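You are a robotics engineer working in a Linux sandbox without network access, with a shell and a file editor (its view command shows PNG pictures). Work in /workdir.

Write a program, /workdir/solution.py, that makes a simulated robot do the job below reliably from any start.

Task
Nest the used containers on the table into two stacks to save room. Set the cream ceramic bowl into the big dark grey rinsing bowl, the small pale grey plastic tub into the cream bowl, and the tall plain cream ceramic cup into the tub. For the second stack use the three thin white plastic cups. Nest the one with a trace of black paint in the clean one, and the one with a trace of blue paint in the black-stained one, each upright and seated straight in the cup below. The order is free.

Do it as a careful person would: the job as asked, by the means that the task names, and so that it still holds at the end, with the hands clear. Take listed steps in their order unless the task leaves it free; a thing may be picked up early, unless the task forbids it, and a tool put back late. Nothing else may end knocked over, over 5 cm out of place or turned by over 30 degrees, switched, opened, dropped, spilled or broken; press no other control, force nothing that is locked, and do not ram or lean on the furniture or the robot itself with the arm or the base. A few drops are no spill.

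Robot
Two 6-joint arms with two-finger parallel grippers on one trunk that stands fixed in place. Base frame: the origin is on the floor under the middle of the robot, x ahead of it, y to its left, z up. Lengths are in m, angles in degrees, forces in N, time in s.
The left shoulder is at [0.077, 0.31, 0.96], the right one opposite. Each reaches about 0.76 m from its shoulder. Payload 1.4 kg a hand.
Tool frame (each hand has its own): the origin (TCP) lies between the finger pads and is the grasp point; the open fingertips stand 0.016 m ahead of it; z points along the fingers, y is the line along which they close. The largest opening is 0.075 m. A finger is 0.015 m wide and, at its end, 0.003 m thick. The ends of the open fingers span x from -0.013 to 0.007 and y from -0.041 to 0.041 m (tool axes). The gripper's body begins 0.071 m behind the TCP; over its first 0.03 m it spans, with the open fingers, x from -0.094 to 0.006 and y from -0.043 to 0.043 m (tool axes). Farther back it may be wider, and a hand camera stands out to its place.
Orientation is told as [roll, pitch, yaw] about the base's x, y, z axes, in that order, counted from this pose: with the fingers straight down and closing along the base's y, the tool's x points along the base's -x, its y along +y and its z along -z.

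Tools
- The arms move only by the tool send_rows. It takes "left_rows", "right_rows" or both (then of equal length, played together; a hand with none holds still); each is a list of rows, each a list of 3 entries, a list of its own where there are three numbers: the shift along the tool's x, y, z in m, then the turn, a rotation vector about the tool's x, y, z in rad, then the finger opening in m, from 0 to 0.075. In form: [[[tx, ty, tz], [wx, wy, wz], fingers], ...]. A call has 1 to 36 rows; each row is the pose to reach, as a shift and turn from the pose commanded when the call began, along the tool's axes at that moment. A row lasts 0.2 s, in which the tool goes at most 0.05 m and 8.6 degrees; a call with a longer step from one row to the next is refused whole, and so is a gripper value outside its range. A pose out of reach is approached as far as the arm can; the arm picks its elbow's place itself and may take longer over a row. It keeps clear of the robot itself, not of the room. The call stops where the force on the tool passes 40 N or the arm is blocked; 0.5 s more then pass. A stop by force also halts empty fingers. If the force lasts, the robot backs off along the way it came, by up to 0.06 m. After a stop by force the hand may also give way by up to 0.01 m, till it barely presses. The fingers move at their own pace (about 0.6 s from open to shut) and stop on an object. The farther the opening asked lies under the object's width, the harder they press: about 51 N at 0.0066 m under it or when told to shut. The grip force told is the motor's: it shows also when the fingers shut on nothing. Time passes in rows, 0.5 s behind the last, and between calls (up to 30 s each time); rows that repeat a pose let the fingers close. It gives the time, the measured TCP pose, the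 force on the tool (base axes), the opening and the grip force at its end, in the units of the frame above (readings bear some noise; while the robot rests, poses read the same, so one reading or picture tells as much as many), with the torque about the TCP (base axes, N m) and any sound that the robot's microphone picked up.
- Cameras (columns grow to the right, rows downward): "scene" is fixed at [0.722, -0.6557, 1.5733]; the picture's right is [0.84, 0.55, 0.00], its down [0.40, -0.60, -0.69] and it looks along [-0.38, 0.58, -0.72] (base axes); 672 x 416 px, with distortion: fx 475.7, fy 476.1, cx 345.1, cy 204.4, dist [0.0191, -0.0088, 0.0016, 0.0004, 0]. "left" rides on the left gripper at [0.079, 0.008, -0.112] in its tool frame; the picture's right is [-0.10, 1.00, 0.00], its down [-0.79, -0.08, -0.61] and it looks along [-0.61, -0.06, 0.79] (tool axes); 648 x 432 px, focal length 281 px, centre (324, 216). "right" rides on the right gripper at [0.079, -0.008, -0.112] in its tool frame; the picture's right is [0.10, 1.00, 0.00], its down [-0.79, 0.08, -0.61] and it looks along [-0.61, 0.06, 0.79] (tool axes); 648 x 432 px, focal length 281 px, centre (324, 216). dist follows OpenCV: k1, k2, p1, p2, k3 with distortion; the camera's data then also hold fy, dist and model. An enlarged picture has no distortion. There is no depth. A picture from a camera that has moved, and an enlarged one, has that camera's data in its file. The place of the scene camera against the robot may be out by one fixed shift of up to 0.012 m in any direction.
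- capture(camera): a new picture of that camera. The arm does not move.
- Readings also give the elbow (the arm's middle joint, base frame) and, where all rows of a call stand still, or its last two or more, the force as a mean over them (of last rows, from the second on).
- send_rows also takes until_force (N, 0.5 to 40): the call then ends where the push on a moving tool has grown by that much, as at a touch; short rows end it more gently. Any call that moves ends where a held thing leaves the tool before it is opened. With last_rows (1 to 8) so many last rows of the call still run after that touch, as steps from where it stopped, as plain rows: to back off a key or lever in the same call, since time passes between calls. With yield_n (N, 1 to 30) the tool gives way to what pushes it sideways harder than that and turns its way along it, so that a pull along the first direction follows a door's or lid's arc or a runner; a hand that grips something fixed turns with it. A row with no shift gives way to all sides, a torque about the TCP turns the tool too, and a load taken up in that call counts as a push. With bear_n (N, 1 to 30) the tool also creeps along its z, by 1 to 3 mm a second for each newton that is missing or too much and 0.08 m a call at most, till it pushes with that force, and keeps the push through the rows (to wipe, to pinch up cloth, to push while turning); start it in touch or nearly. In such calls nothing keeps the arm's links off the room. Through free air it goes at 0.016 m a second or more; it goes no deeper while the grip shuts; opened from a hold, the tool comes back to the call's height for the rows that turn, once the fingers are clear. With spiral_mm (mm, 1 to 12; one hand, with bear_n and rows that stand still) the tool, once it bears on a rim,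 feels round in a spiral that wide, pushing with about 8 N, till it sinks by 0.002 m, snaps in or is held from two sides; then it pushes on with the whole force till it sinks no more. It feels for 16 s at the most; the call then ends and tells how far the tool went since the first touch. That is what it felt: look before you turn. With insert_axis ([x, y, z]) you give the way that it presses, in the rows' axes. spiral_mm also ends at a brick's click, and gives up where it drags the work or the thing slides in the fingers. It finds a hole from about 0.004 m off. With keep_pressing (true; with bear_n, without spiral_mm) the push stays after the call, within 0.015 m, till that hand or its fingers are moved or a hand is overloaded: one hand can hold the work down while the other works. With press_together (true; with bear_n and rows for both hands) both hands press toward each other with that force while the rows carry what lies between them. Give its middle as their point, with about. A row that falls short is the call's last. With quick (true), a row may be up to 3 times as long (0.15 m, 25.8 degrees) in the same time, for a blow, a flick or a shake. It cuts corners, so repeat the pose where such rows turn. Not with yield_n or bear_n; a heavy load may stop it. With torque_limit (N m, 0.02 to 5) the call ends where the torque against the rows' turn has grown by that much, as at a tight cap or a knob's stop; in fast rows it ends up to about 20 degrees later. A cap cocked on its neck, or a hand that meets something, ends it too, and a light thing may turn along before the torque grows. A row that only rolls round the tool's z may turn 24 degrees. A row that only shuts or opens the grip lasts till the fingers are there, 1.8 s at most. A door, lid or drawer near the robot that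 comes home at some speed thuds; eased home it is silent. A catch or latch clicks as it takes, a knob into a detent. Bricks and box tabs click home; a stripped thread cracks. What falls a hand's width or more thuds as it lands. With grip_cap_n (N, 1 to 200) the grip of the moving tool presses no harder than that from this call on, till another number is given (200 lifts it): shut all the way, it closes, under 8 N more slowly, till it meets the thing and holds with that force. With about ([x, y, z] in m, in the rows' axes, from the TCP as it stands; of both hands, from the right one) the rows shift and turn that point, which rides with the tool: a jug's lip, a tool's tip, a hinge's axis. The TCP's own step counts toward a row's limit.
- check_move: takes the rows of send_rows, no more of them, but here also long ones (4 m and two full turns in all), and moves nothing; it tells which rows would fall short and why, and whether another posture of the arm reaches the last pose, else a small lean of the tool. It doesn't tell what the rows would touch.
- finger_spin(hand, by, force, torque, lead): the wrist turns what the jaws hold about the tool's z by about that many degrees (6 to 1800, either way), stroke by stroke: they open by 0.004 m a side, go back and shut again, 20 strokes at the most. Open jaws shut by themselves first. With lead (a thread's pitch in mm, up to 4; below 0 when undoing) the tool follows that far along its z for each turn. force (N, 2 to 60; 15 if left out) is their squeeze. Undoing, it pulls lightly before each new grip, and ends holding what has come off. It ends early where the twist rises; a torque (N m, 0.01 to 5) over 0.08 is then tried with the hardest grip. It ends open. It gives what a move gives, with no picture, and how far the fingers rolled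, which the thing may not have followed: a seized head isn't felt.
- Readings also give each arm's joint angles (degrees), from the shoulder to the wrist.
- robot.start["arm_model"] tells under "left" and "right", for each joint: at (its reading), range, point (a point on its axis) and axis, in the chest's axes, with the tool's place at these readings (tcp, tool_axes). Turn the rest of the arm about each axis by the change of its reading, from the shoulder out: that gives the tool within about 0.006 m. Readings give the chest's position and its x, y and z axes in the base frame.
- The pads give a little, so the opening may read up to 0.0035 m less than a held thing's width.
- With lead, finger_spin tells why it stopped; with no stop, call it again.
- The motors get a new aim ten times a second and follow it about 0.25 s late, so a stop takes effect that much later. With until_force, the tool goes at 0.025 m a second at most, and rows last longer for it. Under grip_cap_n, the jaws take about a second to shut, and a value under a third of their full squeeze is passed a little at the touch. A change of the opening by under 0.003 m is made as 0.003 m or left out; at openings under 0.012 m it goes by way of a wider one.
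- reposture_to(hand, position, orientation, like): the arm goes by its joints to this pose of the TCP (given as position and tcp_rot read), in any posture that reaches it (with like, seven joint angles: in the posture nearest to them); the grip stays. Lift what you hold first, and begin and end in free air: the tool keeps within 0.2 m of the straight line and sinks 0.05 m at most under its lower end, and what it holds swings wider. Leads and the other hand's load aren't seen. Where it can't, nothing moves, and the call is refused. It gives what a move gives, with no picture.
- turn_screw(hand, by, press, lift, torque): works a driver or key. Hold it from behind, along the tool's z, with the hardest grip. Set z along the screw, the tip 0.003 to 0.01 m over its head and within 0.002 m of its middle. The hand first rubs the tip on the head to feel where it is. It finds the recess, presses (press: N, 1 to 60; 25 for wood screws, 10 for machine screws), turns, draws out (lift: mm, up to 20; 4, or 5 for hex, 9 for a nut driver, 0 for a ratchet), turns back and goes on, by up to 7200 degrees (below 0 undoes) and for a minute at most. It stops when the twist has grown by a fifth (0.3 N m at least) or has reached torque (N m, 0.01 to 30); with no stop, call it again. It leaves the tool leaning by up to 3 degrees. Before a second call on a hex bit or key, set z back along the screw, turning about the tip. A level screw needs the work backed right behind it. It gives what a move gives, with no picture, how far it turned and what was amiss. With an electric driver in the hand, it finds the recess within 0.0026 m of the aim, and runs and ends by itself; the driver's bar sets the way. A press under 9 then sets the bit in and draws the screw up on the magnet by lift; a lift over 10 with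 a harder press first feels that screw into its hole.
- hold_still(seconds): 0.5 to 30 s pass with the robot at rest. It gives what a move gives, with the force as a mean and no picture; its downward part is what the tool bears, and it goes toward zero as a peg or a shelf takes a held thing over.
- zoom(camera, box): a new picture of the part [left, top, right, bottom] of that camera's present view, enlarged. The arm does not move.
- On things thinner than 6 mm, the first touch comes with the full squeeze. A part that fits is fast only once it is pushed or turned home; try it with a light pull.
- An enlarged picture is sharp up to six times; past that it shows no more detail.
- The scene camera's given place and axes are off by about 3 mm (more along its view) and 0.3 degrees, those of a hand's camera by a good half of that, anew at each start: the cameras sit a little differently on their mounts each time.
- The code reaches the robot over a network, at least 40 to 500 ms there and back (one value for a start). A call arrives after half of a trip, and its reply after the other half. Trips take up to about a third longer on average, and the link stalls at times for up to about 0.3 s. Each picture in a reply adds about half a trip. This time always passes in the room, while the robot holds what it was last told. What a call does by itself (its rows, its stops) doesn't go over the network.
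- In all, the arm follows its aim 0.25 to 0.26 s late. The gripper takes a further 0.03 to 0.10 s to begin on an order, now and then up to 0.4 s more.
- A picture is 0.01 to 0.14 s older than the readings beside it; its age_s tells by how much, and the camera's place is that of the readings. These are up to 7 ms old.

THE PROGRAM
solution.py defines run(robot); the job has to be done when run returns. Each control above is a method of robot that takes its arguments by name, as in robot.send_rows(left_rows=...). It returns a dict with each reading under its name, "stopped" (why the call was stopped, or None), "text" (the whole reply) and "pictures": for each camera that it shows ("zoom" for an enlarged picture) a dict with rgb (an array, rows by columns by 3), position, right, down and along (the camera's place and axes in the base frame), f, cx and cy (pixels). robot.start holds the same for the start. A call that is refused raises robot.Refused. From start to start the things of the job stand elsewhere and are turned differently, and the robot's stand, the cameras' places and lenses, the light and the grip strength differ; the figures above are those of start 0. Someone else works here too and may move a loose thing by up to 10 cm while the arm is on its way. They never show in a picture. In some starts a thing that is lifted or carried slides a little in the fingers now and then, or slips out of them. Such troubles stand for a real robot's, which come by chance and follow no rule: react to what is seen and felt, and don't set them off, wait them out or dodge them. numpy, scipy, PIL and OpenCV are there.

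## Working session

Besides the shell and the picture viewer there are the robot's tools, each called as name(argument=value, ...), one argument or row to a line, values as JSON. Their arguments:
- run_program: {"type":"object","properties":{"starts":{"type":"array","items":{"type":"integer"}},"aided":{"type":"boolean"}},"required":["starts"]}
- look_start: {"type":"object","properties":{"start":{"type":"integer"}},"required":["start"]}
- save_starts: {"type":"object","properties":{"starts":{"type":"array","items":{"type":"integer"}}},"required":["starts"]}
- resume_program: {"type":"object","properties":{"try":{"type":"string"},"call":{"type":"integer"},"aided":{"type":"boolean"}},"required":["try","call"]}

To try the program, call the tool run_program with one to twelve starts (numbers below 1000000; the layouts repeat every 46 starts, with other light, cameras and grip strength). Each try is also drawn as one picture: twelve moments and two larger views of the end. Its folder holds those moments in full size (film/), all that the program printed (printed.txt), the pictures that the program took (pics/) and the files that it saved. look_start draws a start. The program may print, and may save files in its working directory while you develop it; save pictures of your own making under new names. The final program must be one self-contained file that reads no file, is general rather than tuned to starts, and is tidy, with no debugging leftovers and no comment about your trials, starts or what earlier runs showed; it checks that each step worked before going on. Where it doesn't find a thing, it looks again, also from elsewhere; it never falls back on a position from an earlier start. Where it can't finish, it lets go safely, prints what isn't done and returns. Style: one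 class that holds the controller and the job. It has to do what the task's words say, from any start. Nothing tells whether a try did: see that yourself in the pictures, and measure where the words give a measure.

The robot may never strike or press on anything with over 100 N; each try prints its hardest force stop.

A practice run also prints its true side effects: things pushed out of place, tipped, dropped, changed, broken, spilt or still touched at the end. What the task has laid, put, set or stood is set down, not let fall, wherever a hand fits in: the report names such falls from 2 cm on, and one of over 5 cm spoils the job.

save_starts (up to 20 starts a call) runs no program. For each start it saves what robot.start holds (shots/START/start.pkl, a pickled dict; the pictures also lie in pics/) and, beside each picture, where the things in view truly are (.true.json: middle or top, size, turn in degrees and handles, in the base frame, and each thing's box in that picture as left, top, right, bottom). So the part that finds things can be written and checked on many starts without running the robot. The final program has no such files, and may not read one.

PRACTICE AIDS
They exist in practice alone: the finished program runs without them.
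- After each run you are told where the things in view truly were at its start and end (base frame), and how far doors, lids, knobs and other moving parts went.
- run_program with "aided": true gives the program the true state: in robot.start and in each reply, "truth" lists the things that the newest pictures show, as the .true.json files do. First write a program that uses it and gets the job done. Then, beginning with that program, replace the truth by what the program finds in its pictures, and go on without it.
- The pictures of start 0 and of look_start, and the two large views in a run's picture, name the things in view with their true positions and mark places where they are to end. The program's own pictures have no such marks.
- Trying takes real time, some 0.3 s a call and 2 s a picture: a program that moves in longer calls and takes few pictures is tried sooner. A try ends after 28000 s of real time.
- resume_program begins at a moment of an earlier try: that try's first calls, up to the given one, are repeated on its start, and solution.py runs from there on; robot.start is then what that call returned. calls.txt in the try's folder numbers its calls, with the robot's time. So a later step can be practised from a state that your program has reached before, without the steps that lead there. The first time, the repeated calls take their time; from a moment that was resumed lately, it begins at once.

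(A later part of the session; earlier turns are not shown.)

```bash
cd /workdir && cat src/c_arm.py src/d_head.py
```

```text
# --------------------------------------------------------------------------------------- gripper and arm

# A finger in slices along the tool's z: z, least x, greatest x, thickness.
FINGER = np.array([[0.016, -0.005, 0.007, 0.003], [0.006, -0.012, 0.008, 0.0045], [-0.005, -0.020, 0.009, 0.007],
                   [-0.020, -0.030, 0.011, 0.011], [-0.034, -0.041, 0.012, 0.016], [-0.047, -0.060, 0.013, 0.020],
                   [-0.060, -0.087, 0.015, 0.023], [-0.074, -0.087, 0.015, 0.023]])
FINE_FINGER = np.stack([np.interp(np.linspace(0, 5, 16), range(len(FINGER)), c) for c in FINGER.T], 1)
# Flat fingers that span more of a round wall than this squeeze it out as they shut.
LONGEST_BITE = 0.039
# The gripper's body, its motor, and the camera on its stalk.
HOUSING = np.concatenate([box_points(np.linspace(-0.094, 0.015, 5), np.linspace(-0.046, 0.046, 5), [-0.1, -0.068]),
                          box_points([-0.085, -0.003], [-0.04, 0.0, 0.04], [-0.135, -0.17, -0.2]),
                          *[box_points([x], [-0.019, 0.0, 0.019], [z]) for x, z in
                            ((0.025, -0.133), (0.05, -0.128), (0.071, -0.118), (0.087, -0.106), (0.099, -0.123),
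                             (0.084, -0.136))]])


def finger_points(side, width, slices=FINE_FINGER, count=3):
    z, back, front, thick = (column[:, None, None] for column in slices.T)
    x = back + (front - back) * np.linspace(0, 1, count)[:, None]
    y = side * (width / 2 + thick * np.array([0.0, 1.0]))
    return np.stack(np.broadcast_arrays(x, y, z), -1).reshape(-1, 3)


def both_fingers(width):
    return np.concatenate([finger_points(side, width) for side in (-1, 1)])


def skin(form):
    """Points all over the outside of a container."""
    return np.concatenate([ring(form, wall_radius(form, z), z, 20) for z in np.linspace(0, -form.height, 5)])


def clearance(points, things):
    """Least distance from each set of points to the walls and floors of containers."""
    least = np.full(points.shape[:-2], 1.0)
    for thing in things:
        form = thing.shape
        r, z = radial(thing, points)
        near = (r < form.radius + 0.06) & (z < 0.05)
        corners = np.vstack([form.wall, [0.0, -form.height]])
        lines = np.diff(corners, axis=0)
        offset = np.stack([r[near], z[near]], -1)[:, None] - corners[:-1]
        share = np.clip((offset * lines).sum(-1) / (lines ** 2).sum(-1), 0, 1)
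        gaps = np.full(r.shape, 0.05)
        gaps[near] = np.linalg.norm(offset - share[..., None] * lines, axis=-1).min(-1) * form.oval
        gaps -= (r < wall_radius(form, z)) * min(form.radius - form.inner, 0.003)
        least = np.minimum(least, gaps.min(-1))
    return least


def flare_of(form):
    return np.arctan2(form.radius - wall_radius(form, -form.pinch), form.pinch)


def up_the_wall(thing, tool):
    """The direction in which the fingers leave a container's wall."""
    out = unit(apply(inverse(thing.pose), tool[:3, 3]) * [1, 1, 0])
    return thing.pose[:3, :3] @ unit(UP + out * np.tan(flare_of(thing.shape)))


def pinch(form, side, tilt, depth, skew=0.0):
    """The tool's pose, in a container's frame, that holds the wall, and the opening that the wall takes up.

    side says which finger is outside, tilt leans the fingers forward in the plane of the wall, and depth is
    how far they reach down it.  skew turns them out of that plane, so that they meet the wall's near side.
    """
    flare = flare_of(form)
    out, down = np.array([np.cos(flare), 0, -np.sin(flare)]), -np.array([np.sin(flare), 0, np.cos(flare)])
    level = np.cross(side * out, down)
    c, s = np.cos(np.radians(tilt)), np.sin(np.radians(tilt))
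    x, _, z = np.minimum(finger_points(1, 0.0, count=12), [FINGER[0, 2], 1, 1]).T
    along, deep = c * x - s * z, s * x + c * z
    depth = min(depth, LONGEST_BITE * c / max(s, 0.1))
    patch = along[deep > deep.max() - depth]
    width = form.radius - np.sqrt(form.inner ** 2 - (np.ptp(patch) / 2) ** 2)
    middle = [form.radius, 0, 0] - out * width / 2
    place = middle + down * (depth - deep.max()) - level * ((patch.min() + patch.max()) / 2 - 0.002)
    tool = frame(place, np.column_stack([c * level + s * down, side * out, c * down - s * level]))
    skew = np.radians(skew)
    return motion(np.r_[0, 0, 0, -side * skew * UP], middle) @ tool, width + np.ptp(patch) * np.sin(skew)


def cover(view, points, margin):
    """Mark the hull of the points as not clear in the view."""
    if (apply(inverse(view.pose), points)[:, 2] > 0.005).all():
        hull = cv2.convexHull(np.rint(np.clip(project(view, points), -20000, 20000)).astype(np.int32))
        cv2.fillPoly(view.clear, [hull], 0)
        cv2.polylines(view.clear, [hull], True, 0, int(2 * margin + 1))


def cover_gripper(view, tool, width):
    margin = 3 + 0.012 * view.focal[0]
    for side in (-1, 1):
        for k in range(len(FINGER) - 1):
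            cover(view, apply(tool, finger_points(side, width, FINGER[k:k + 2])), margin)
    half = max(0.046, width / 2 + 0.023)
    cover(view, apply(tool, box_points([-0.094, 0.015], [-half, half], [-0.1, -0.068])), margin)


def arm_links(start, hand):
    """Link lengths and joint ranges, from the description that the robot gives."""
    told = start["arm_model"][hand]
    used = [0, 1, 3, 4, 5, 6]
    base, shoulder, elbow, wrist, side, last = np.array(told["point"])[used]
    x, _, z = np.array(told["tool_axes"])
    crossing = last + z * np.dot(side - last, z)
    upper, fore = elbow - shoulder, wrist - elbow
    bend = np.arccos(np.dot(unit(upper), unit(fore)))
    return Record(foot=np.array([base[0], base[1], shoulder[2]]) + start["chest position"],
                  shoulder=np.linalg.norm((shoulder - base)[:2]), upper=np.linalg.norm(upper),
                  fore=np.linalg.norm(fore), wrist=np.linalg.norm(crossing - wrist),
                  crook=np.radians(told["at"][3]) - bend, tool_length=np.dot(told["tcp"] - crossing, z),
                  tool_offset=np.dot(told["tcp"] - crossing, x), range=np.array(told["range"])[used],
                  sense=-1 if hand == "left" else 1)


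def posture(links, tools):
    """The arm, elbow up, at tool poses: its joints' angles (degrees), places and axes, and the spare reach."""
    x, z = tools[..., :3, 0], tools[..., :3, 2]
    crossing = tools[..., :3, 3] - links.tool_length * z - links.tool_offset * x
    outward = unit((crossing - links.foot) * [1, 1, 0])
    hinge = np.cross(UP, outward)

    def in_plane(angle):
        return np.sin(angle)[..., None] * outward + np.cos(angle)[..., None] * UP

    swing = np.arctan2(outward[..., 1], outward[..., 0])
    pitch = np.arctan2((z * outward).sum(-1), z[..., 2]) % (2 * np.pi)
    shoulder, wrist = links.foot + links.shoulder * outward, crossing - links.wrist * in_plane(pitch)
    out, high = ((wrist - shoulder) * outward).sum(-1), (wrist - shoulder)[..., 2]
    span, upper, fore = np.hypot(out, high), links.upper, links.fore
    bend = np.arccos(np.clip((span ** 2 - upper ** 2 - fore ** 2) / (2 * upper * fore), -1, 1))
    lift = np.arctan2(out, high) - np.arctan2(fore * np.sin(bend), upper + fore * np.cos(bend))
    elbow = bend + links.crook
    sway = np.pi / 2 - links.sense * np.arcsin(np.clip((z * hinge).sum(-1), -1, 1))
    pin = in_plane(pitch + np.pi / 2)
    roll = np.arctan2((np.cross(pin, x) * z).sum(-1), (pin * x).sum(-1))
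    angles = np.stack([links.sense * swing, lift, elbow, pitch - lift - elbow, sway, links.sense * roll], -1)
    places = np.broadcast_arrays(links.foot, shoulder, shoulder + upper * in_plane(lift), wrist, crossing, crossing)
    axes = np.broadcast_arrays(UP, hinge, hinge, hinge, pin, z)
    return Record(angles=np.degrees(angles), places=np.stack(places, -2), axes=np.stack(axes, -2), swing=swing,
                  outward=outward, spare=upper + fore - span)


def shortfall(value, wanted):
    """A cost that grows from 0 to 1 as a value drops from what is wanted to 0, and is endless under that."""
    return np.where(value < 0, np.inf, np.clip(1 - value / wanted, 0, 1) ** 2)


def blend(start, end, shares):
    """Poses on the straight way between two."""
    return nudged(start, np.asarray(shares)[:, None] * twist_between(start, end))


def swing_between(links, start, end, count=25):
    """Poses on the way between two that goes round the arm's first joint."""
    swings = [posture(links, pose).swing for pose in (start, end)]
    ends = [motion(np.r_[0, 0, 0, -swing * UP], links.foot) @ pose for swing, pose in zip(swings, (start, end))]
    twists = np.outer(np.linspace(*swings, count), np.r_[0, 0, 0, UP])
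    return motion(twists, links.foot) @ blend(*ends, np.linspace(0, 1, count))


def paced(way, spare, step, degrees):
    """Poses, one for each row, that run along a way with a soft start and stop.

    spare is the reach that is left at each pose: near full stretch the elbow has to swing far for a short
    step, and the hand keeps to its way only if it goes slowly there.
    """
    twists = twist_between(way[:-1], way[1:])
    rows = np.max([np.linalg.norm(twists[:, :3], axis=1) / step,
                   np.linalg.norm(twists[:, 3:], axis=1) / np.radians(degrees),
                   np.abs(np.diff(3.2 / np.sqrt(np.maximum(spare, 0.008))))], 0)
    run = np.r_[0, np.cumsum(rows + 1e-9)]
    count = np.arange(int(run[-1]) + 2)
    speed = np.minimum(np.minimum(count + 1, count[::-1] + 1), 2)
    at = np.interp(np.cumsum(speed) / speed.sum() * run[-1], run, np.arange(len(way)))
    index = np.minimum(at.astype(int), len(way) - 2)
    return nudged(way[index], (at - index)[:, None] * twists[index])


def heading(yaw, tilt):
    """Tool axes that lean the fingers by tilt (degrees) from straight down toward the direction yaw (rad)."""
    yaw, tilt = np.broadcast_arrays(yaw, np.radians(tilt))
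    return turn(yaw[..., None] * UP) @ turn(tilt[..., None] * np.array([0.0, -1.0, 0.0])) @ TOOL_DOWN


# ------------------------------------------------------------------------------------------ the controller

KINDS = ("basin", "bowl", "tub", "mug", "cup", "cup", "cup")
JOB = (("bowl", "basin"), ("tub", "bowl"), ("mug", "tub"), ("black cup", "clean cup"), ("blue cup", "black cup"))
# Spread of what the readings don't tell: six joint offsets, a shift of the whole arm, and a local rest.
LOCAL_ERROR = doubt_of(0.002, 0.45)
ARM_ERROR = block_diag(np.diag(np.radians([0.4, 0.4, 1.0, 3.5, 2.0, 3.0]) ** 2), np.eye(3) * 0.012 ** 2, LOCAL_ERROR)
TILTS = (20, 10, 30, 0, 40, 50, 55, 60, 65, 70)
APPROACH_GAP = 0.03
RELEASE_GAPS = (0.026, 0.018, 0.012)
EMPTY_WIDTH = 0.0012
TRAVEL_HEIGHT = TABLE + 0.19
# Metres and degrees for each row.
BRISK, CAREFUL, GENTLE = (0.036, 6.5), (0.022, 5.0), (0.008, 2.5)


class Setback(Exception):
    """A step didn't turn out as it should."""


class Nester:
    """Drives the two arms and does the job."""

    def __init__(self, robot):
        self.robot = robot
        self.last = robot.start
        self.things = []
        self.lost = [[standing(kind)] for kind in KINDS]
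        self.whole_scene = None
        self.searched = False
        self.tried = Counter()
        self.scene_shift = np.zeros(3)
        self.arms = [self.make_arm(hand) for hand in HANDS]

    def make_arm(self, hand):
        arm = Record(hand=hand, links=arm_links(self.last, hand), opening=0.075, load=None, grip=None, origin=None,
                     error=np.zeros(len(ARM_ERROR)), doubt=ARM_ERROR.copy(), tied=False, parked=False)
        arm.seen_at = self.reading(arm)
        arm.mount = inverse(arm.seen_at) @ make_view(self.last["pictures"][hand]).pose
        return arm

    # ------------------------------------------------------------------------------- where the hands are

    def reading(self, arm):
        axes = Rotation.from_euler("xyz", self.last[arm.hand + "_tcp_rot"], degrees=True).as_matrix()
        return frame(self.last[arm.hand + "_position"], axes @ TOOL_DOWN)

    def width(self, arm):
        return self.last[arm.hand + "_width"]

    @staticmethod
    def nearness(arm, readings):
        """How much of the local error that was seen last still holds at these poses."""
        twist = twist_between(arm.seen_at, readings)
        return np.exp(-np.linalg.norm(twist[..., :3], axis=-1) / 0.2 - np.linalg.norm(twist[..., 3:], axis=-1))

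    def error_slopes(self, arm, readings):
        """The twist of the tool that each of the arm's errors makes."""
        joints = posture(arm.links, readings)
        swung = np.concatenate([np.cross(joints.axes, readings[..., None, :3, 3] - joints.places), joints.axes], -1)
        shift = np.broadcast_to(np.eye(6, 3), readings.shape[:-2] + (6, 3))
        local = self.nearness(arm, readings)[..., None, None] * np.eye(6)
        return np.concatenate([np.swapaxes(swung, -1, -2), shift, local], -1)

    def on_map(self, arm, readings):
        return nudged(readings, self.error_slopes(arm, readings) @ arm.error)

    def as_read(self, arm, tools):
        """What the arm would read with its tool at these poses on the map."""
        readings = tools
        for _ in range(3):
            readings = nudged(tools, -self.error_slopes(arm, readings) @ arm.error)
        return readings

    def tool(self, arm):
        return self.on_map(arm, self.reading(arm))

    def spare_reach(self, arm, tools):
        """The reach that is left at poses, both as the arm reads them and as it stands."""
        return np.minimum(posture(arm.links, self.as_read(arm, tools)).spare, posture(arm.links, tools).spare - 0.005)

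    def strain(self, arm, tools):
        """How awkward poses are for an arm; endless where it can't take them."""
        angles = posture(arm.links, np.array([tools, self.as_read(arm, tools)])).angles
        room = np.minimum(angles - arm.links.range[:, 0], arm.links.range[:, 1] - angles).min((0, -1))
        twisted = ((angles[0, ..., 4] - 90) / 90) ** 2 + (angles[0, ..., 5] / 150) ** 2
        return shortfall(room - 2, 15) + 2 * shortfall(self.spare_reach(arm, tools) - 0.003, 0.03) + twisted

    # --------------------------------------------------------------------------------------------- moving

    def send(self, arm, readings):
        """Play poses as rows.  They count from where the tool is read, so its lag is made up for.

        False if the rows ended early only because the opened fingers came off a thing.
        """
        origin = self.reading(arm)
        arm.parked = False
        for first in range(0, len(readings), 36):
            part = readings[first:first + 36]
            rows = [[step[:3, 3].tolist(), turn_of(step[:3, :3]).tolist(), float(arm.opening)]
                    for step in inverse(origin) @ part]
            self.last = self.robot.send_rows(**{arm.hand + "_rows": rows})
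            origin, stopped = part[-1], self.last["stopped"]
            if arm.load:
                arm.load.pose = self.tool(arm) @ arm.grip
                if self.width(arm) < EMPTY_WIDTH:
                    self.give_up_place(arm.load, "slipped out of the fingers")
            if stopped and (arm.load or "left the tool" not in stopped):
                raise Setback(f"the {arm.hand} hand was {stopped}")
            if stopped:
                return False
        return True

    def follow(self, arm, way, pace):
        """Go along poses on the map."""
        way = [self.tool(arm), *way]
        way = np.concatenate([blend(one, other, np.arange(1, 6) / 5) for one, other in zip(way, way[1:])])
        while True:
            way = np.concatenate([[self.tool(arm)], way])
            if self.send(arm, paced(self.as_read(arm, way), self.spare_reach(arm, way), *pace)):
                return
            way = way[np.linalg.norm(twist_between(self.tool(arm), way), axis=1).argmin():]

    def settle(self, arm, goal, tolerance=0.001, tries=4):
        """Correct small misses, which the joints' friction leaves."""
        for _ in range(tries):
            miss = twist_between(self.tool(arm), goal)
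            if np.linalg.norm(miss[:3]) < tolerance and np.linalg.norm(miss[3:]) < 10 * tolerance:
                break
            self.follow(arm, [goal], GENTLE)

    def open_to(self, arm, opening):
        arm.opening = opening
        self.send(arm, np.array([self.reading(arm)] * 4))

    def within_reach(self, arm, tools):
        """The poses, drawn toward the arm where they lie beyond its reach."""
        for _ in range(3):
            lacking = np.maximum(0.006 - self.spare_reach(arm, tools), 0)
            tools = shifted(tools, -lacking[..., None] * posture(arm.links, tools).outward)
        return tools

    def standing_things(self, *but):
        held = [arm.load for arm in self.arms]
        return [thing for thing in self.things if thing not in held and thing not in but]

    def routes(self, arm, start, goal):
        """Ways between two poses, each as legs up, across and down; the lowest come first."""
        middle = swing_between(arm.links, start, goal, 3)[1]
        outward = posture(arm.links, middle).outward
        neutral = frame(arm.links.foot + 0.38 * outward, heading(np.arctan2(outward[1], outward[0]), 30.0))
        crossings = [swing_between(arm.links, start, goal)]
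        if not arm.load:
            crossings.append(np.concatenate([swing_between(arm.links, start, neutral, 13),
                                             swing_between(arm.links, neutral, goal, 13)]))
        far = np.linalg.norm(start[:2, 3] - goal[:2, 3]) > 0.15
        lowest = TRAVEL_HEIGHT if self.lost or (far and not arm.load) else min(start[2, 3], goal[2, 3])
        for across in crossings:
            for height in lowest + np.arange(0, 0.15, 0.015):
                raised = shifted(across, np.maximum(height - across[:, 2, 3], 0)[:, None] * UP)
                raised = self.within_reach(arm, raised)
                yield [blend(start, raised[0], [0.5, 1]), raised, blend(raised[-1], goal, [0.5, 1])]

    def travel(self, arm, goal):
        """Go through free air to a pose, no higher than is needed to clear what stands on the way."""
        for other in self.arms:
            if other is not arm and not other.parked and not other.load:
                self.park(other)
        self.take_route(arm, goal)

    def headroom(self, arm, tools):
        """How far the gripper and its load keep off the containers and off what may lie on the table."""
        points = np.concatenate([HOUSING, both_fingers(arm.opening)[::3]])
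        if arm.load:
            points = np.concatenate([points, apply(arm.grip, skin(arm.load.shape))])
        points = apply(tools, points)
        return np.minimum(clearance(points, self.standing_things()), points[..., 2].min(-1) - TABLE - 0.012)

    def take_route(self, arm, goal):
        best, least = None, np.inf
        for legs in self.routes(arm, self.tool(arm), goal):
            unreachable = np.isinf(self.strain(arm, legs[1][1:-1])).sum()
            cost = max(0.028 - self.headroom(arm, legs[1]).min(), 0) + 0.01 * unreachable
            if cost < least - 0.002:
                best, least = legs, cost
            if least < 0.002:
                break
        for leg in best:
            if np.abs(twist_between(self.tool(arm), leg[-1])).max() > 0.008:
                self.follow(arm, leg, CAREFUL if arm.load else BRISK)

    def rise(self, arm, height):
        goal = self.within_reach(arm, shifted(self.tool(arm), height * UP))
        for _ in range(3):
            self.follow(arm, [goal], GENTLE)
            if goal[2, 3] - self.tool(arm)[2, 3] < min(0.008, height / 2):
                break

    def stand_back(self, arm, tool):
        """A free pose behind this one, from where the camera sees what is under it, and past the load."""
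        ahead = unit(-tool[:3, 0] * [1, 1, 0])
        aside = unit(tool[:3, 1] * [1, 1, 0]) * (-np.sign(arm.grip[1, 3]) if arm.load else 0)
        steps = box_points([0.1, 0.07, 0.04, 0.0], [0.07, 0.035, 0.0], [0.0, 0.03, 0.06])
        tools = self.within_reach(arm, shifted(tool, steps @ np.array([-ahead, aside, UP])))
        cost = self.strain(arm, tools) + 4 * shortfall(self.headroom(arm, tools) - 0.012, 0.02)
        return tools[np.argmin(np.minimum(cost, 100) + steps @ [-12, -10, 10])]

    def park(self, arm):
        """Swing an arm aside, out of the way of the other one and of the scene camera."""
        yaw = -arm.links.sense * np.radians(75)
        place = arm.links.foot + [0.27 * np.cos(yaw), 0.27 * np.sin(yaw), 0.06]
        self.take_route(arm, self.on_map(arm, frame(place, heading(yaw, 5.0))))
        arm.parked = True
```

```bash
cd /workdir && cat src/e_see.py
```

```text
    # --------------------------------------------------------------------------------------------- seeing

    def scene_view(self, box=None):
        if box is None:
            view = make_view(self.robot.capture(camera="scene")["pictures"]["scene"])
        else:
            view = make_view(self.robot.zoom(camera="scene", box=[int(v) for v in box])["pictures"]["zoom"])
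        view.pose = shifted(view.pose, self.scene_shift)
        cube = box_points(*[[-0.028, 0.028]] * 3)
        for arm in self.arms:
            tool = self.tool(arm)
            cover_gripper(view, tool, self.width(arm))
            cover(view, apply(tool, HOUSING[HOUSING[:, 0] < 0.02]), 2)
            places = posture(arm.links, tool).places
            for one, other in zip(places[:4], places[1:5]):
                cover(view, np.concatenate([one + cube, other + cube]), 2)
        return view

    def close_up(self, point, radius):
        """An enlarged scene picture of what lies round a point; None where the camera doesn't see it."""
        whole = self.whole_scene
        middle = project(whole, point)
        if np.any(middle < 0) or np.any(middle > whole.size):
            return None
        half = radius * whole.focal[0] / np.linalg.norm(point - whole.pose[:3, 3])
        half = np.clip(half / whole.size[1], 1 / 12, 1 / 2) * whole.size
        middle = np.clip(middle, half, whole.size - half)
        return self.scene_view(np.r_[middle - half, middle + half])

    def close_up_of(self, thing):
        return self.close_up(thing.pose[:3, 3] - UP * thing.shape.height / 3, thing.shape.radius + 0.03)

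    def look(self, arm):
        """Take a picture with a hand's camera, and by it tie the arm to the map and check its load."""
        view = make_view(self.robot.capture(camera=arm.hand)["pictures"][arm.hand])
        reading = view.pose @ inverse(arm.mount)
        kept = np.r_[np.ones(9), np.full(6, min(self.nearness(arm, reading), 0.9))]
        arm.error, arm.doubt, arm.seen_at = arm.error * kept, arm.doubt * np.outer(kept, kept), reading
        arm.doubt[9:, 9:] += (1 - kept[-1] ** 2) * LOCAL_ERROR
        tool = self.on_map(arm, reading)
        view.pose = tool @ arm.mount
        cover_gripper(view, tool, self.width(arm))
        if arm.load:
            self.measure_grip(arm, view, tool)
        slopes = self.error_slopes(arm, reading)
        doubt = slopes @ arm.doubt @ slopes.T
        held = [arm.load] if arm.load else []
        result = locate(view, self.standing_things(), held, doubt, tool[:3, 3])
        if result.support > (0.35 if arm.tied else 0.45) and result.count > (30 if arm.tied else 150):
            gain = arm.doubt @ slopes.T @ np.linalg.inv(doubt)
            arm.error = arm.error - gain @ result.twist
            arm.doubt = arm.doubt + gain @ (result.doubt - doubt) @ gain.T
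            arm.tied = True
            tool = self.on_map(arm, reading)
            view.pose = tool @ arm.mount
        if arm.load:
            arm.load.pose = tool @ arm.grip
        view.result = result
        return view

    def measure_grip(self, arm, view, tool):
        """See how the load sits in the fingers."""
        arm.load.pose = tool @ arm.grip
        axes = block_diag(tool[:3, :3], tool[:3, :3])
        doubt = axes @ doubt_of([0.004, 0.002, 0.004], [3, 6, 4]) @ axes.T
        near, far = (locate(view, [arm.load], self.things, scale * doubt, tool[:3, 3]) for scale in (1, 6))
        result = far if far.support > max(near.support + 0.08, 0.47) else near
        view.grip_result = result
        if result.support > 0.42:
            arm.load.pose = result.move @ arm.load.pose
            arm.grip = inverse(tool) @ arm.load.pose

    def stack_of(self, thing):
        """A thing and all that stand in it."""
        return [thing] + [t for guest in self.things if guest.host is thing for t in self.stack_of(guest)]

    @staticmethod
    def base_of(thing):
        while thing.host:
            thing = thing.host
        return thing

    def check_place(self, view, thing):
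        """Whether the view shows a thing's stack where the map has it (None if it can't tell); refines the map."""
        stack = self.stack_of(self.base_of(thing))
        result = locate(view, stack, self.things, doubt_of([0.004, 0.004, 0.0015], [0.3, 0.3, 3]))
        view.place_result = result
        if result.count < 25:
            return None
        if result.support < 0.4:
            return False
        for member in stack:
            member.pose = result.move @ member.pose
        if len(stack) > 1:
            self.measure(view, stack[-1], doubt_of(0.001, [1, 1, 0.1]))
        return True

    def measure(self, view, thing, doubt):
        """Fit one thing by itself; False if the view doesn't show it well."""
        result = locate(view, [thing], self.things, doubt)
        view.measure_result = result
        if result.count < 50 or result.support < 0.5:
            return False
        thing.pose = result.move @ thing.pose
        return True

    def confirm(self, arm, thing):
        """Look whether a thing still stands in its place; the scene camera helps where the hand's is in doubt."""
        seen = self.check_place(self.look(arm), thing)
        if seen:
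            return
        view = self.close_up_of(self.base_of(thing))
        in_scene = self.check_place(view, thing) if view else None
        if seen is False and in_scene is not False:
            self.last = self.robot.hold_still(seconds=1.0)
            arm.doubt[9:, 9:] += 4 * LOCAL_ERROR
            seen = self.check_place(self.look(arm), thing)
        if seen is False and in_scene:
            raise Setback(f"the {arm.hand} hand's camera can't make out the {thing.name}")
        if not seen and False in (seen, in_scene):
            self.give_up_place(self.base_of(thing), "is no longer where it was")

    def cross_check(self, thing, host):
        """By how much a held thing is off its place on the map, level and against its host, in the scene camera's view."""
        view = self.close_up_of(thing)
        if view is None:
            return np.zeros(3)
        held = locate(view, [thing], self.things, doubt_of([0.004, 0.004, 0.0015], [2, 2, 0.1]))
        below = locate(view, self.stack_of(self.base_of(host)), self.things,
                       doubt_of([0.004, 0.004, 0.0015], [0.3, 0.3, 2]), host.pose[:3, 3])
        if min(held.count, below.count) < 40 or held.support < 0.6 or below.support < 0.45:
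            return np.zeros(3)
        return (apply(held.move, foot_of(thing)) - foot_of(thing) - below.twist[:3]) * [1, 1, 0]

    def viewpoint(self, point, distance=0.25, steepest=25, arms=None, around=0):
        """An arm and a pose from which its camera sees a point from high above."""
        best = None
        for arm in arms or self.arms:
            tilt, slant, yaw = box_points(np.arange(0, 61, 10), np.arange(steepest, 71, 5), [-25, -12, 0, 12, 25]).T
            way = point - arm.links.foot
            bearing = np.arctan2(way[1], way[0]) + np.radians(yaw + around)
            sight = -(heading(bearing, slant)[..., 2])
            axes = heading(bearing, tilt)
            tools = frame(point + distance * sight - axes @ arm.mount[:3, 3], axes)
            off = slant - tilt
            cost = self.strain(arm, tools) + slant / 25 + ((off - 20) / 15) ** 2 \
                + np.where((off < 10) | (off > 40) | (tools[:, 2, 3] < TABLE + 0.135), np.inf, 0) + 0.3 * arm.parked
            if best is None or cost.min() < best[0]:
                best = cost.min(), arm, tools[cost.argmin()]
        if np.isinf(best[0]):
            return self.viewpoint(point, distance + 0.08, steepest, arms, around) if distance < 0.6 else None
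        return best[1:]

    def look_at(self, point, **options):
        """Move an empty hand to where its camera sees a point, and look; None if no hand gets there."""
        for arm in self.arms:
            if arm.load:
                self.put_down(arm)
        found = self.viewpoint(point, **options)
        if found is None:
            return None
        if not found[0].tied:
            self.tie(found[0])
            found = self.viewpoint(point, **options)
        return found and self.look_from(*found)

    def look_from(self, arm, pose):
        arm.opening = 0.075
        self.travel(arm, pose)
        return self.look(arm)

    def tie(self, arm):
        """Find out an arm's errors from views of the whole map."""
        places = np.array([thing.pose[:3, 3] for thing in self.standing_things()])
        nearest = places[np.argsort(np.linalg.norm(places - arm.links.foot, axis=1))]
        for point, distance in ((nearest[:4].mean(0), 0.34), (nearest[:2].mean(0), 0.28), (places.mean(0), 0.4)):
            found = None if arm.tied else self.viewpoint(point, distance, arms=[arm])
            if found:
                self.look_from(*found)
        if not arm.tied:
            raise Setback(f"the {arm.hand} hand's camera doesn't show the containers")

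    # ------------------------------------------------------------------------------------------ searching

    def give_up_place(self, thing, why):
        """Take a thing, with what stands in it, off the map, and break off the step."""
        stack = self.stack_of(thing)
        for arm in self.arms:
            if arm.load is thing:
                arm.load = None
        self.things = [other for other in self.things if other not in stack]
        self.lost.append(stack)
        self.searched, thing.host = False, None
        if len(stack) == 1:
            thing.pose = stood_up(thing.pose, thing.shape, thing.pose[:3, 3] + UP)
        raise Setback(f"the {thing.name} {why}")

    def has_room(self, guess):
        return all(apart(guess, t) > 0.9 * (guess.shape.radius * guess.shape.oval + t.shape.radius * t.shape.oval)
                   for t in self.standing_things())

    def identify(self, view, stack):
        """The move that lays a guessed stack on what the view shows; None if it shows no such stack."""
        result = locate(view, stack, self.things, doubt_of([0.005, 0.005, 0.006], [0.3, 0.3, 8]))
        stack = moved(stack, result.move)
        if result.count > 60 and result.support > (0.55 if len(stack) == 1 else 0.48) \
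                and abs(foot_of(stack[0])[2] - TABLE) < 0.02 and self.has_room(stack[0]) \
                and has_its_colour(view, stack[-1], self.things + stack[:-1]):
            return result.move
        return None

    def search(self, view, area=WORK_AREA, enlarge=False):
        """Put those of the lost containers on the map that a view shows."""
        guesses = [guess for stack in self.lost for guess in candidates(view, stack, 4, area, self.standing_things())]
        tried = []
        for guess in sorted(guesses, key=lambda g: -g.support):
            stack = moved(guess.stack, guess.move)
            again = any(t.kind == stack[0].kind and apart(t, stack[0]) < 0.004 for t in tried)
            if guess.stack in self.lost and guess.support > 0.3 and self.has_room(stack[0]) and not again:
                tried.append(stack[0])
                near = self.close_up_of(stack[0]) if enlarge else view
                move = self.identify(near, stack) if near else None
                if move is not None:
                    for thing in guess.stack:
                        thing.pose, thing.seen_in = move @ guess.move @ thing.pose, near
                    self.regain(guess.stack)

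    def regain(self, stack):
        """Put a stack back on the map.  A cup could be any of the three, so it has to be named anew."""
        self.lost.remove(stack)
        self.things += stack
        if len(stack) == 1:
            stack[0].name, stack[0].marks = stack[0].kind, np.zeros(3)

    def search_in_hosts(self, view):
        """Look whether a lost container has fallen into another one."""
        for thing in [stack[0] for stack in self.lost if len(stack) == 1]:
            for host in self.standing_things():
                takes_it = host.shape.radius >= thing.shape.radius and self.stack_of(host) == [host]
                if takes_it and thing not in self.things and apart(thing, host) < host.shape.radius + 0.04:
                    guess = body(thing.kind, self.seat(thing, host))
                    result = locate(view, [guess], self.things, doubt_of(0.012, [12, 12, 0.1]))
                    guess.pose = result.move @ guess.pose
                    if result.count > 60 and result.support > 0.55 and guess.pose[2, 3] > host.pose[2, 3] - 0.02 \
                            and np.linalg.norm(guess.pose[:3, 3] - host.pose[:3, 3]) > 0.01 * (thing.kind == host.kind):
                        thing.pose = guess.pose
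                        thing.host = host if self.is_seated(thing, host) else None
                        self.regain(next(stack for stack in self.lost if stack[0] is thing))

    def survey(self):
        """Make the map."""
        for arm in self.arms:
            self.park(arm)
        self.whole_scene = self.scene_view()
        self.search(self.whole_scene, enlarge=True)
        if self.things:
            self.scene_shift = UP * np.median([TABLE - foot_of(thing)[2] for thing in self.things])
            self.whole_scene.pose = shifted(self.whole_scene.pose, self.scene_shift)
        for thing in self.things:
            view = thing.seen_in
            view.pose = shifted(view.pose, self.scene_shift)
            thing.pose = stood_up(shifted(thing.pose, self.scene_shift), thing.shape, view.pose[:3, 3])
            if thing.kind == "cup":
                thing.marks = floor_marks(view, thing, self.things)

    def search_views(self):
        """Views in which to look for what is lost, each with its area: first near by, then from everywhere."""
        places = [stack[0].pose[:3, 3] for stack in self.lost if stack[0].pose[:2, 3].any()]
        areas = [[(middle - 0.14, middle + 0.14) for middle in place[:2]] for place in places]
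        for place, area in zip(places, areas):
            for arm in self.arms:
                if arm.tied and not arm.parked:
                    yield self.look(arm), area, False
                    self.take_route(arm, self.stand_back(arm, self.tool(arm)))
                    yield self.look(arm), area, False
            yield self.close_up(place, 0.17), area, True
        for place, area in zip(places, areas):
            yield self.look_at(place, distance=0.3), area, False
        for arm in self.arms:
            self.park(arm)
        self.whole_scene = self.scene_view()
        yield self.whole_scene, WORK_AREA, True
        for x, y, _ in box_points([0.35, 0.65], [-0.45, -0.15, 0.15, 0.45], [0]):
            yield self.close_up(np.array([x, y, TABLE]), 0.2), [(x - 0.22, x + 0.22), (y - 0.18, y + 0.18)], True
        for x, y, _ in box_points([0.42, 0.68], [-0.4, -0.13, 0.13, 0.4], [0]):
            yield self.look_at(np.array([x, y, TABLE]), distance=0.36), [(x - 0.3, x + 0.3), (y - 0.3, y + 0.3)], False

    def find_lost(self):
        for view, area, enlarge in self.search_views():
            if view:
                self.search(view, area, enlarge)
                self.search_in_hosts(view)
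            if not self.lost:
                break
        self.searched = True
```

```bash
cd /workdir && head -c 29000 src/f_job.py
```

```text
    # ------------------------------------------------------------------------------------------- planning

    def risk(self, arm, tools, opening, things):
        """The cost of tool poses: strain on the arm, and nearness of the gripper to things and to the table."""
        cost = self.strain(arm, tools)
        able = np.isfinite(cost)
        housing, fingers = apply(tools[able], HOUSING), apply(tools[able], both_fingers(opening))
        cost[able] += 4 * shortfall(clearance(housing, things) - 0.008, 0.027) \
            + 6 * shortfall(housing[..., 2].min(-1) - TABLE - 0.008, 0.045) \
            + 2 * shortfall(clearance(fingers, things) - 0.0005, 0.012)
        return cost

    @staticmethod
    def spun(pose, count=72):
        """A container's pose, turned about its own axis in even steps."""
        return pose @ frame(np.zeros(3), turn(np.outer(np.linspace(0, 2 * np.pi, count, endpoint=False), UP)))

    @staticmethod
    def seat(thing, host):
        """The pose of a thing that stands in its host."""
        foot = foot_of(host)
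        hub = foot + host.shape.hub * host.pose[:3, 2]
        return frame([hub[0], hub[1], foot[2] + thing.shape.seat + thing.shape.height])

    @staticmethod
    def is_inside(thing, host):
        """Whether a thing's foot is in the mouth of a host."""
        off_axis, height = radial(host, foot_of(thing))
        return off_axis < 0.4 * host.shape.radius and height < -0.005

    def is_seated(self, thing, host):
        """Whether a thing stands upright in its host, and as deep as it goes."""
        miss = apply(inverse(host.pose), foot_of(thing)) + UP * (host.shape.height - thing.shape.seat)
        height, lean = (0.006, 4.0) if thing.kind == "cup" else (0.008, 8.0)
        return np.linalg.norm(miss[:2]) < 0.015 and abs(miss[2]) < height and lean_of(thing.pose) < lean

    def pick_costs(self, arm, thing, hold, width):
        tools, others = self.spun(thing.pose) @ hold, self.standing_things(thing)
        cost = self.risk(arm, tools, width + APPROACH_GAP, others)
        able = np.isfinite(cost)
        hovers = self.within_reach(arm, shifted(tools[able], 0.05 * thing.pose[:3, 2] - 0.06 * tools[able, :3, 2]))
        cost[able] += 0.3 * self.risk(arm, hovers, width + APPROACH_GAP, others)
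        return tools, cost

    def place_costs(self, arm, thing, pose, hold, width):
        tools = self.spun(pose) @ hold
        cost = self.risk(arm, tools, width + RELEASE_GAPS[-1], self.standing_things(thing))
        return tools, cost + 0.5 * self.strain(arm, shifted(tools, 0.07 * UP))

    def plan(self, thing, pose, styles=((1.0, 0),)):
        """The best pinch that serves to lift a thing and, if a pose is given, to set it down there.

        A style is a share of the full depth and a skew.
        """
        best = Record(cost=np.inf)
        for (share, skew), arm, tilt, side in product(styles, self.arms, TILTS, (-1, 1)):
            choice = (thing, arm, tilt, side)
            cost = ((tilt - 20) / 30) ** 2 + 0.2 * arm.parked + 5 * (1 - share) ** 2 + (skew / 25) ** 2 \
                + 0.5 * self.tried[choice] ** 2
            if cost < best.cost:
                hold, width = pinch(thing.shape, side, tilt, share * thing.shape.pinch, skew)
                tools, picks = self.pick_costs(arm, thing, hold, width)
                cost += picks.min()
            if cost < best.cost and pose is not None:
                cost += self.place_costs(arm, thing, pose, hold, width)[1].min()
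            if cost < best.cost:
                best = Record(cost=cost, arm=arm, width=width, choice=choice, style=(share, skew),
                              hold=inverse(thing.pose) @ tools[picks.argmin()])
        return best

    # --------------------------------------------------------------------------------- picking and placing

    def grasp(self, plan, thing):
        """Bring the fingers round a thing's wall and shut them."""
        arm, depth = plan.arm, thing.shape.pinch

        def goal(out, back=0.0):
            tool = thing.pose @ plan.hold
            return self.within_reach(arm, shifted(tool, out * up_the_wall(thing, tool) - back * tool[:3, 2]))

        self.tried[plan.choice] += 1
        arm.opening = plan.width + APPROACH_GAP
        self.travel(arm, goal(depth + 0.03, 0.06))
        self.confirm(arm, thing)
        self.follow(arm, [goal(depth + 0.016)], CAREFUL)
        self.settle(arm, goal(depth + 0.012), 0.003)
        self.confirm(arm, thing)
        self.follow(arm, [goal(depth / 2)], GENTLE)
        self.follow(arm, [goal(0.0)], GENTLE)
        self.settle(arm, goal(0.0), 0.002, 1)
        self.confirm(arm, thing)
        self.note("grasp", arm, (inverse(goal(0.0)) @ self.tool(arm))[:3, 3])
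        self.open_to(arm, 0.0)
        if not EMPTY_WIDTH < self.width(arm) < plan.width + 0.012:
            self.open_to(arm, plan.width + APPROACH_GAP)
            raise Setback(f"the fingers didn't get hold of the {thing.name}")
        # Shutting draws the wall to the middle between the fingers.
        arm.load, arm.grip, arm.origin = thing, inverse(self.tool(arm)) @ thing.pose, thing.pose
        arm.grip[1, 3] = inverse(plan.hold)[1, 3]
        thing.host = None
        self.note_load_change(arm)

    @staticmethod
    def note_load_change(arm):
        """A change of load bends the arm anew."""
        arm.doubt[:6, :6] += np.diag(np.radians([0.05, 0.15, 0.2, 0.6, 0.6, 0.4]) ** 2)

    def carrying_poses(self, arm, pose):
        """Chooses how to turn the load for setting it down; gives the tool's pose as a function of the load's place."""
        tools, costs = self.place_costs(arm, arm.load, pose, inverse(arm.grip), self.width(arm))
        if np.isinf(costs.min()):
            return None
        chosen = tools[costs.argmin(), :3, :3]

        def tool_for(place):
            axes = chosen @ arm.grip[:3, :3]
            lean = np.cross(axes[:, 2], UP)
            return frame(place, turn(unit(lean) * np.arcsin(np.linalg.norm(lean))) @ axes) @ inverse(arm.grip)

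        return tool_for

    def place(self, arm, host):
        """Set the load into its host."""
        thing = arm.load
        tool_for = self.carrying_poses(arm, self.seat(thing, host))
        if tool_for is None:
            self.put_down(arm)
            raise Setback(f"the {thing.name} can't be set into the {host.name} as it is held")
        depth, bias = host.shape.height - thing.shape.seat, np.zeros(3)
        step, play = (0.005, 0.0012) if thing.kind == "cup" else (0.009, 0.003)

        def goal(rise):
            return self.within_reach(arm, tool_for(self.seat(thing, host)[:3, 3] - bias + rise * UP))

        def miss(rise):
            return foot_of(thing) + bias - apply(self.seat(thing, host), (rise - thing.shape.height) * UP)

        def is_level(rise):
            return abs(miss(rise)[2]) < 0.0035

        def go_to(rise, tries):
            """Gives the sum of the misses, which is how far the arm has been strained."""
            strained = np.zeros(3)
            for _ in range(tries):
                if is_level(rise) and np.linalg.norm(miss(rise)[:2]) < play:
                    break
                aim = miss(0.0)[2] if is_level(rise) else rise
                self.follow(arm, [goal(aim)], GENTLE)
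                self.note("down", arm, np.r_[miss(rise), rise])
                strained += miss(aim)
            return strained

        def hover():
            for _ in range(4):
                go_to(depth + 0.008, 3)
                self.confirm(arm, host)
                if np.linalg.norm(miss(0.0)[:2]) < play and miss(depth)[2] > 0:
                    break

        def sinks(patience):
            strained = np.zeros(3)
            for rise in np.arange(0.008, depth + step, step)[::-1]:
                strained += go_to(min(rise, miss(0.0)[2]), 2)
                if np.linalg.norm(strained) > patience and miss(rise)[2] > 0.002:
                    return False
            return True

        if not self.is_inside(thing, host):
            if goal(0.0)[2, 2] > -np.cos(np.radians(38)):
                self.travel(arm, self.stand_back(arm, goal(depth + 0.028)))
                self.confirm(arm, host)
            self.travel(arm, goal(depth + 0.028))
            self.confirm(arm, host)
            go_to(depth + 0.015, 2)
            self.confirm(arm, host)
            bias = 0.7 * self.cross_check(thing, host)
            self.note("bias", arm, bias)
            hover()
        for patience in (0.016, 0.022, 0.03):
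            if sinks(patience):
                break
            self.note("caught", arm, miss(0.0))
            hover()
        else:
            raise Setback(f"the {thing.name} catches on the {host.name}")
        self.look(arm)
        self.touch_down(arm, self.seat(thing, host)[2, 3])
        self.let_go(arm)
        thing.host = host
        self.inspect(thing, self.look(arm))

    def note(self, *what):
        pass

    def touch_down(self, arm, height):
        """Lower the load in short steps till it stands, with its rim at about this height."""
        stalls, left = 0, arm.load.pose[2, 3] - height
        while left > -0.004 and stalls < (1 if left < 0.003 else 3):
            before = left
            self.follow(arm, [shifted(self.tool(arm), -0.003 * UP)], GENTLE)
            left = arm.load.pose[2, 3] - height
            stalls = stalls + 1 if before - left < 0.0018 else 0
            self.note("touch", arm, [before - left, left])

    def let_go(self, arm):
        """Open as far as there is room, and draw the fingers off along the wall."""
        thing, tool, width = arm.load, self.tool(arm), self.width(arm)
        others = self.standing_things()
        gap = next((gap for gap in RELEASE_GAPS if clearance(apply(tool, both_fingers(width + gap)), others) > 0.003),
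                   RELEASE_GAPS[-1])
        arm.load = None
        self.open_to(arm, width + gap)
        self.note_load_change(arm)
        clear = self.within_reach(arm, shifted(tool, (thing.shape.pinch + 0.02) * up_the_wall(thing, tool)))
        self.follow(arm, [clear], GENTLE)
        self.follow(arm, [shifted(clear, 0.005 * UP - 0.06 * clear[:3, 2])], CAREFUL)

    def free_spot(self, arm, thing, wanted):
        """A pose on the bare table, as near as may be to a wanted place, where the arm can set a thing down."""
        form, others = thing.shape, self.standing_things(thing)
        steps = box_points(*[np.arange(-0.15, 0.151, 0.015)] * 2, [0.0])
        poses = frame(np.r_[wanted[:2], TABLE + form.height] + steps[np.argsort(np.linalg.norm(steps, axis=1))])
        for pose in poses:
            spot = body(thing.kind, pose)
            if all(apart(spot, other) > form.radius + other.shape.radius + 0.025 for other in others) \
                    and np.linalg.norm((pose[:3, 3] - arm.links.foot)[:2]) < 0.66 \
                    and looks_bare(self.whole_scene, spot, self.things):
                return pose
        return None

    def put_down(self, arm):
        """Set the load back on the table."""
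        thing = arm.load
        pose = self.free_spot(arm, thing, arm.origin[:3, 3])
        pose = stood_up(arm.origin, thing.shape, arm.origin[:3, 3] + UP) if pose is None else pose
        tool_for = self.carrying_poses(arm, pose) or (lambda place: shifted(self.tool(arm), place - thing.pose[:3, 3]))
        self.travel(arm, self.within_reach(arm, tool_for(pose[:3, 3] + 0.04 * UP)))
        self.look(arm)
        for rise in (0.02, 0.008):
            self.follow(arm, [self.within_reach(arm, tool_for(pose[:3, 3] + rise * UP))], GENTLE)
        self.touch_down(arm, pose[2, 3])
        self.let_go(arm)
        thing.pose = stood_up(thing.pose, thing.shape, thing.pose[:3, 3] + UP)
        self.confirm(arm, thing)

    def fetch(self, plan, thing):
        """Draw a thing that stands too far off for a good grip nearer, just over the table."""
        arm = plan.arm
        self.grasp(plan, thing)
        tool = self.tool(arm)
        wanted = thing.pose[:3, 3] - 0.09 * posture(arm.links, tool).outward
        ways = np.array([thing.pose[:3, 3] + turn(UP * np.radians(angle)) @ (wanted - thing.pose[:3, 3]) * share
                         for share in (1.0, 0.75, 0.5) for angle in (0, 20, -20, 40, -40)]) - thing.pose[:3, 3]
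        points = np.concatenate([HOUSING, apply(arm.grip, skin(thing.shape))])
        gaps = np.min([clearance(apply(shifted(tool, share * ways), points), self.standing_things())
                       for share in (0.5, 1.0)], 0)
        way = ways[np.argmax(np.minimum(gaps, 0.025))]
        self.follow(arm, [shifted(tool, 0.2 * way + 0.008 * UP), shifted(tool, way + 0.008 * UP)], GENTLE)
        self.touch_down(arm, TABLE + thing.shape.height)
        self.let_go(arm)
        thing.pose = stood_up(thing.pose, thing.shape, thing.pose[:3, 3] + UP)
        self.confirm(arm, thing)

    # -------------------------------------------------------------------------------------------- the job

    def inspect(self, thing, view):
        """Check that a thing sits in its host, from more sides where in doubt; if it doesn't, it is to be set anew."""
        seen = False
        for around in (None, 0, 35):
            if around is not None:
                view = self.look_at(thing.pose[:3, 3], distance=0.22, steepest=35, around=around)
            if view and self.measure(view, thing, doubt_of(0.004, [4, 4, 0.1])):
                seen = True
                self.note("seat", self.arms[0], np.r_[apply(inverse(thing.host.pose), foot_of(thing)) + UP * thing.host.shape.height, lean_of(thing.pose) / 1000, view.measure_result.support / 10])
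                if self.is_seated(thing, thing.host):
                    return self.line_up(thing)
        if not seen:
            self.give_up_place(thing, "isn't where it was set")
        thing.host = None
        raise Setback(f"the {thing.name} doesn't sit straight")

    def line_up(self, thing):
        """Nested cups share their axis, so the top one tells where the light ones under it have been dragged."""
        if thing.kind == "cup":
            for cup in self.stack_of(self.base_of(thing)):
                cup.pose = frame([*foot_of(thing)[:2], cup.pose[2, 3]])

    def name_cups(self):
        """Tell the plastic cups apart by what lies on their floors."""
        cups = [thing for thing in self.things if thing.kind == "cup"]
        for (steepest, around), cup in product(((25, 0), (15, 0), (25, 35), (25, -35)), cups):
            paints = [paint_of(other) for other in cups]
            if paints.count("black") == paints.count("blue") == 1:
                break
            in_doubt = paint_of(cup) in (None, "clean") or paints.count(paint_of(cup)) > 1
            if in_doubt and cup in self.standing_things() and self.stack_of(cup) == [cup]:
                view = self.look_at(cup.pose[:3, 3], steepest=steepest, around=around)
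                for other in cups:
                    seen = view and other in self.standing_things() and self.check_place(view, other)
                    if seen:
                        other.marks = other.marks + floor_marks(view, other, self.things)
                    elif seen is False and other is cup:
                        self.give_up_place(self.base_of(cup), "is no longer where it was")
        paints = [paint_of(cup) for cup in cups]
        unseen = {"clean", "black", "blue"} - set(paints)
        for cup, paint in zip(cups, paints):
            paint = next(iter(unseen)) if paint is None and len(unseen) == 1 else paint
            cup.name = f"{paint} cup" if paint and paints.count(paint) < 2 else "cup"
        if any(cup.name == "cup" for cup in cups):
            raise Setback("the plastic cups can't be told apart")

    def advance(self, thing, host):
        """Do the next step toward having a thing in its host."""
        for arm in self.arms:
            if arm.load is thing:
                return self.place(arm, host)
            if arm.load:
                return self.put_down(arm)
        plan = self.plan(thing, self.seat(thing, host))
        direct = plan.cost < 7
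        if not direct:
            nearer = self.plan(thing, None, list(product((1.0, 0.7, 0.5), (0, 15, 30, 45))))
            direct = nearer.cost > plan.cost - 2
            plan = plan if direct else nearer
        if np.isinf(plan.cost):
            raise Setback(f"the {thing.name} is out of reach")
        if not plan.arm.tied:
            self.tie(plan.arm)
        elif direct:
            self.grasp(plan, thing)
            self.rise(plan.arm, 0.01 if self.is_inside(thing, host) else 0.035)
            self.look(plan.arm)
        else:
            self.fetch(plan, thing)
        return None

    def recover(self, arm):
        """After a setback: take a hand straight up, out of what it may be in."""
        lowest = foot_of(arm.load)[2] if arm.load else self.tool(arm)[2, 3] - 0.02
        tops = [t.pose[2, 3] for t in self.standing_things() + sum(self.lost, [])
                if np.linalg.norm((t.pose - self.tool(arm))[:2, 3]) < t.shape.radius + 0.1]
        wanted = max(tops, default=TABLE) + 0.025 - lowest
        if wanted > 0.005:
            self.rise(arm, wanted)

    def open_steps(self):
        """The steps that are still to do, as names of a thing and its host."""
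        named = {thing.name: thing for thing in self.things}
        return [(guest, host) for guest, host in JOB
                if guest not in named or host not in named or named[guest].host is not named[host]]

    def final_check(self):
        for arm in self.arms:
            self.park(arm)
        for thing in self.standing_things():
            if thing.host and self.stack_of(thing) == [thing]:
                view = self.close_up_of(thing.host)
                if not (view and self.check_place(view, thing)):
                    view = self.look_at(thing.pose[:3, 3])
                    if view and self.check_place(view, thing) is False:
                        self.give_up_place(self.base_of(thing), "is no longer where it was")
                self.inspect(thing, view)

    def next_step(self, failures):
        """A thing and its host that are ready to be joined; None if there is no such pair."""
        named, steps = {thing.name: thing for thing in self.things}, self.open_steps()
        return next(((named[guest], named[host]) for guest, host in steps if guest in named and host in named
                     and failures[named[guest]] < 6 and all(host != other for other, _ in steps)), None)

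    def attempt(self, action, *arguments):
        """Do something that may go wrong; tell whether it went well."""
        try:
            action(*arguments)
            return True
        except (Setback, self.robot.Refused) as trouble:
            print(f"Setback: {trouble}.")
            return False

    def run(self):
        self.attempt(self.survey)
        failures = Counter()
        while sum(failures.values()) < 25:
            step = self.next_step(failures)
            if self.lost and not self.searched:
                topic, done = "search", self.attempt(self.find_lost)
            elif any(thing.name == "cup" for thing in self.things) and failures["naming"] < 2:
                topic, done = "naming", self.attempt(self.name_cups)
            elif step:
                topic, done = step[0], self.attempt(self.advance, *step)
            elif self.attempt(self.final_check):
                break
            else:
                topic, done = "check", False
            if not done:
                failures[topic] += 1
                for arm in self.arms:
                    self.attempt(self.recover, arm)
        for arm in self.arms:
            if arm.load and not self.attempt(self.put_down, arm):
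                self.attempt(self.put_down, arm) if arm.load else None
            if not arm.parked:
                self.attempt(self.park, arm)
        for guest, host in self.open_steps():
            print(f"Not done: the {guest} isn't in the {host}.")


def run(robot):
    Nester(robot).run()
```

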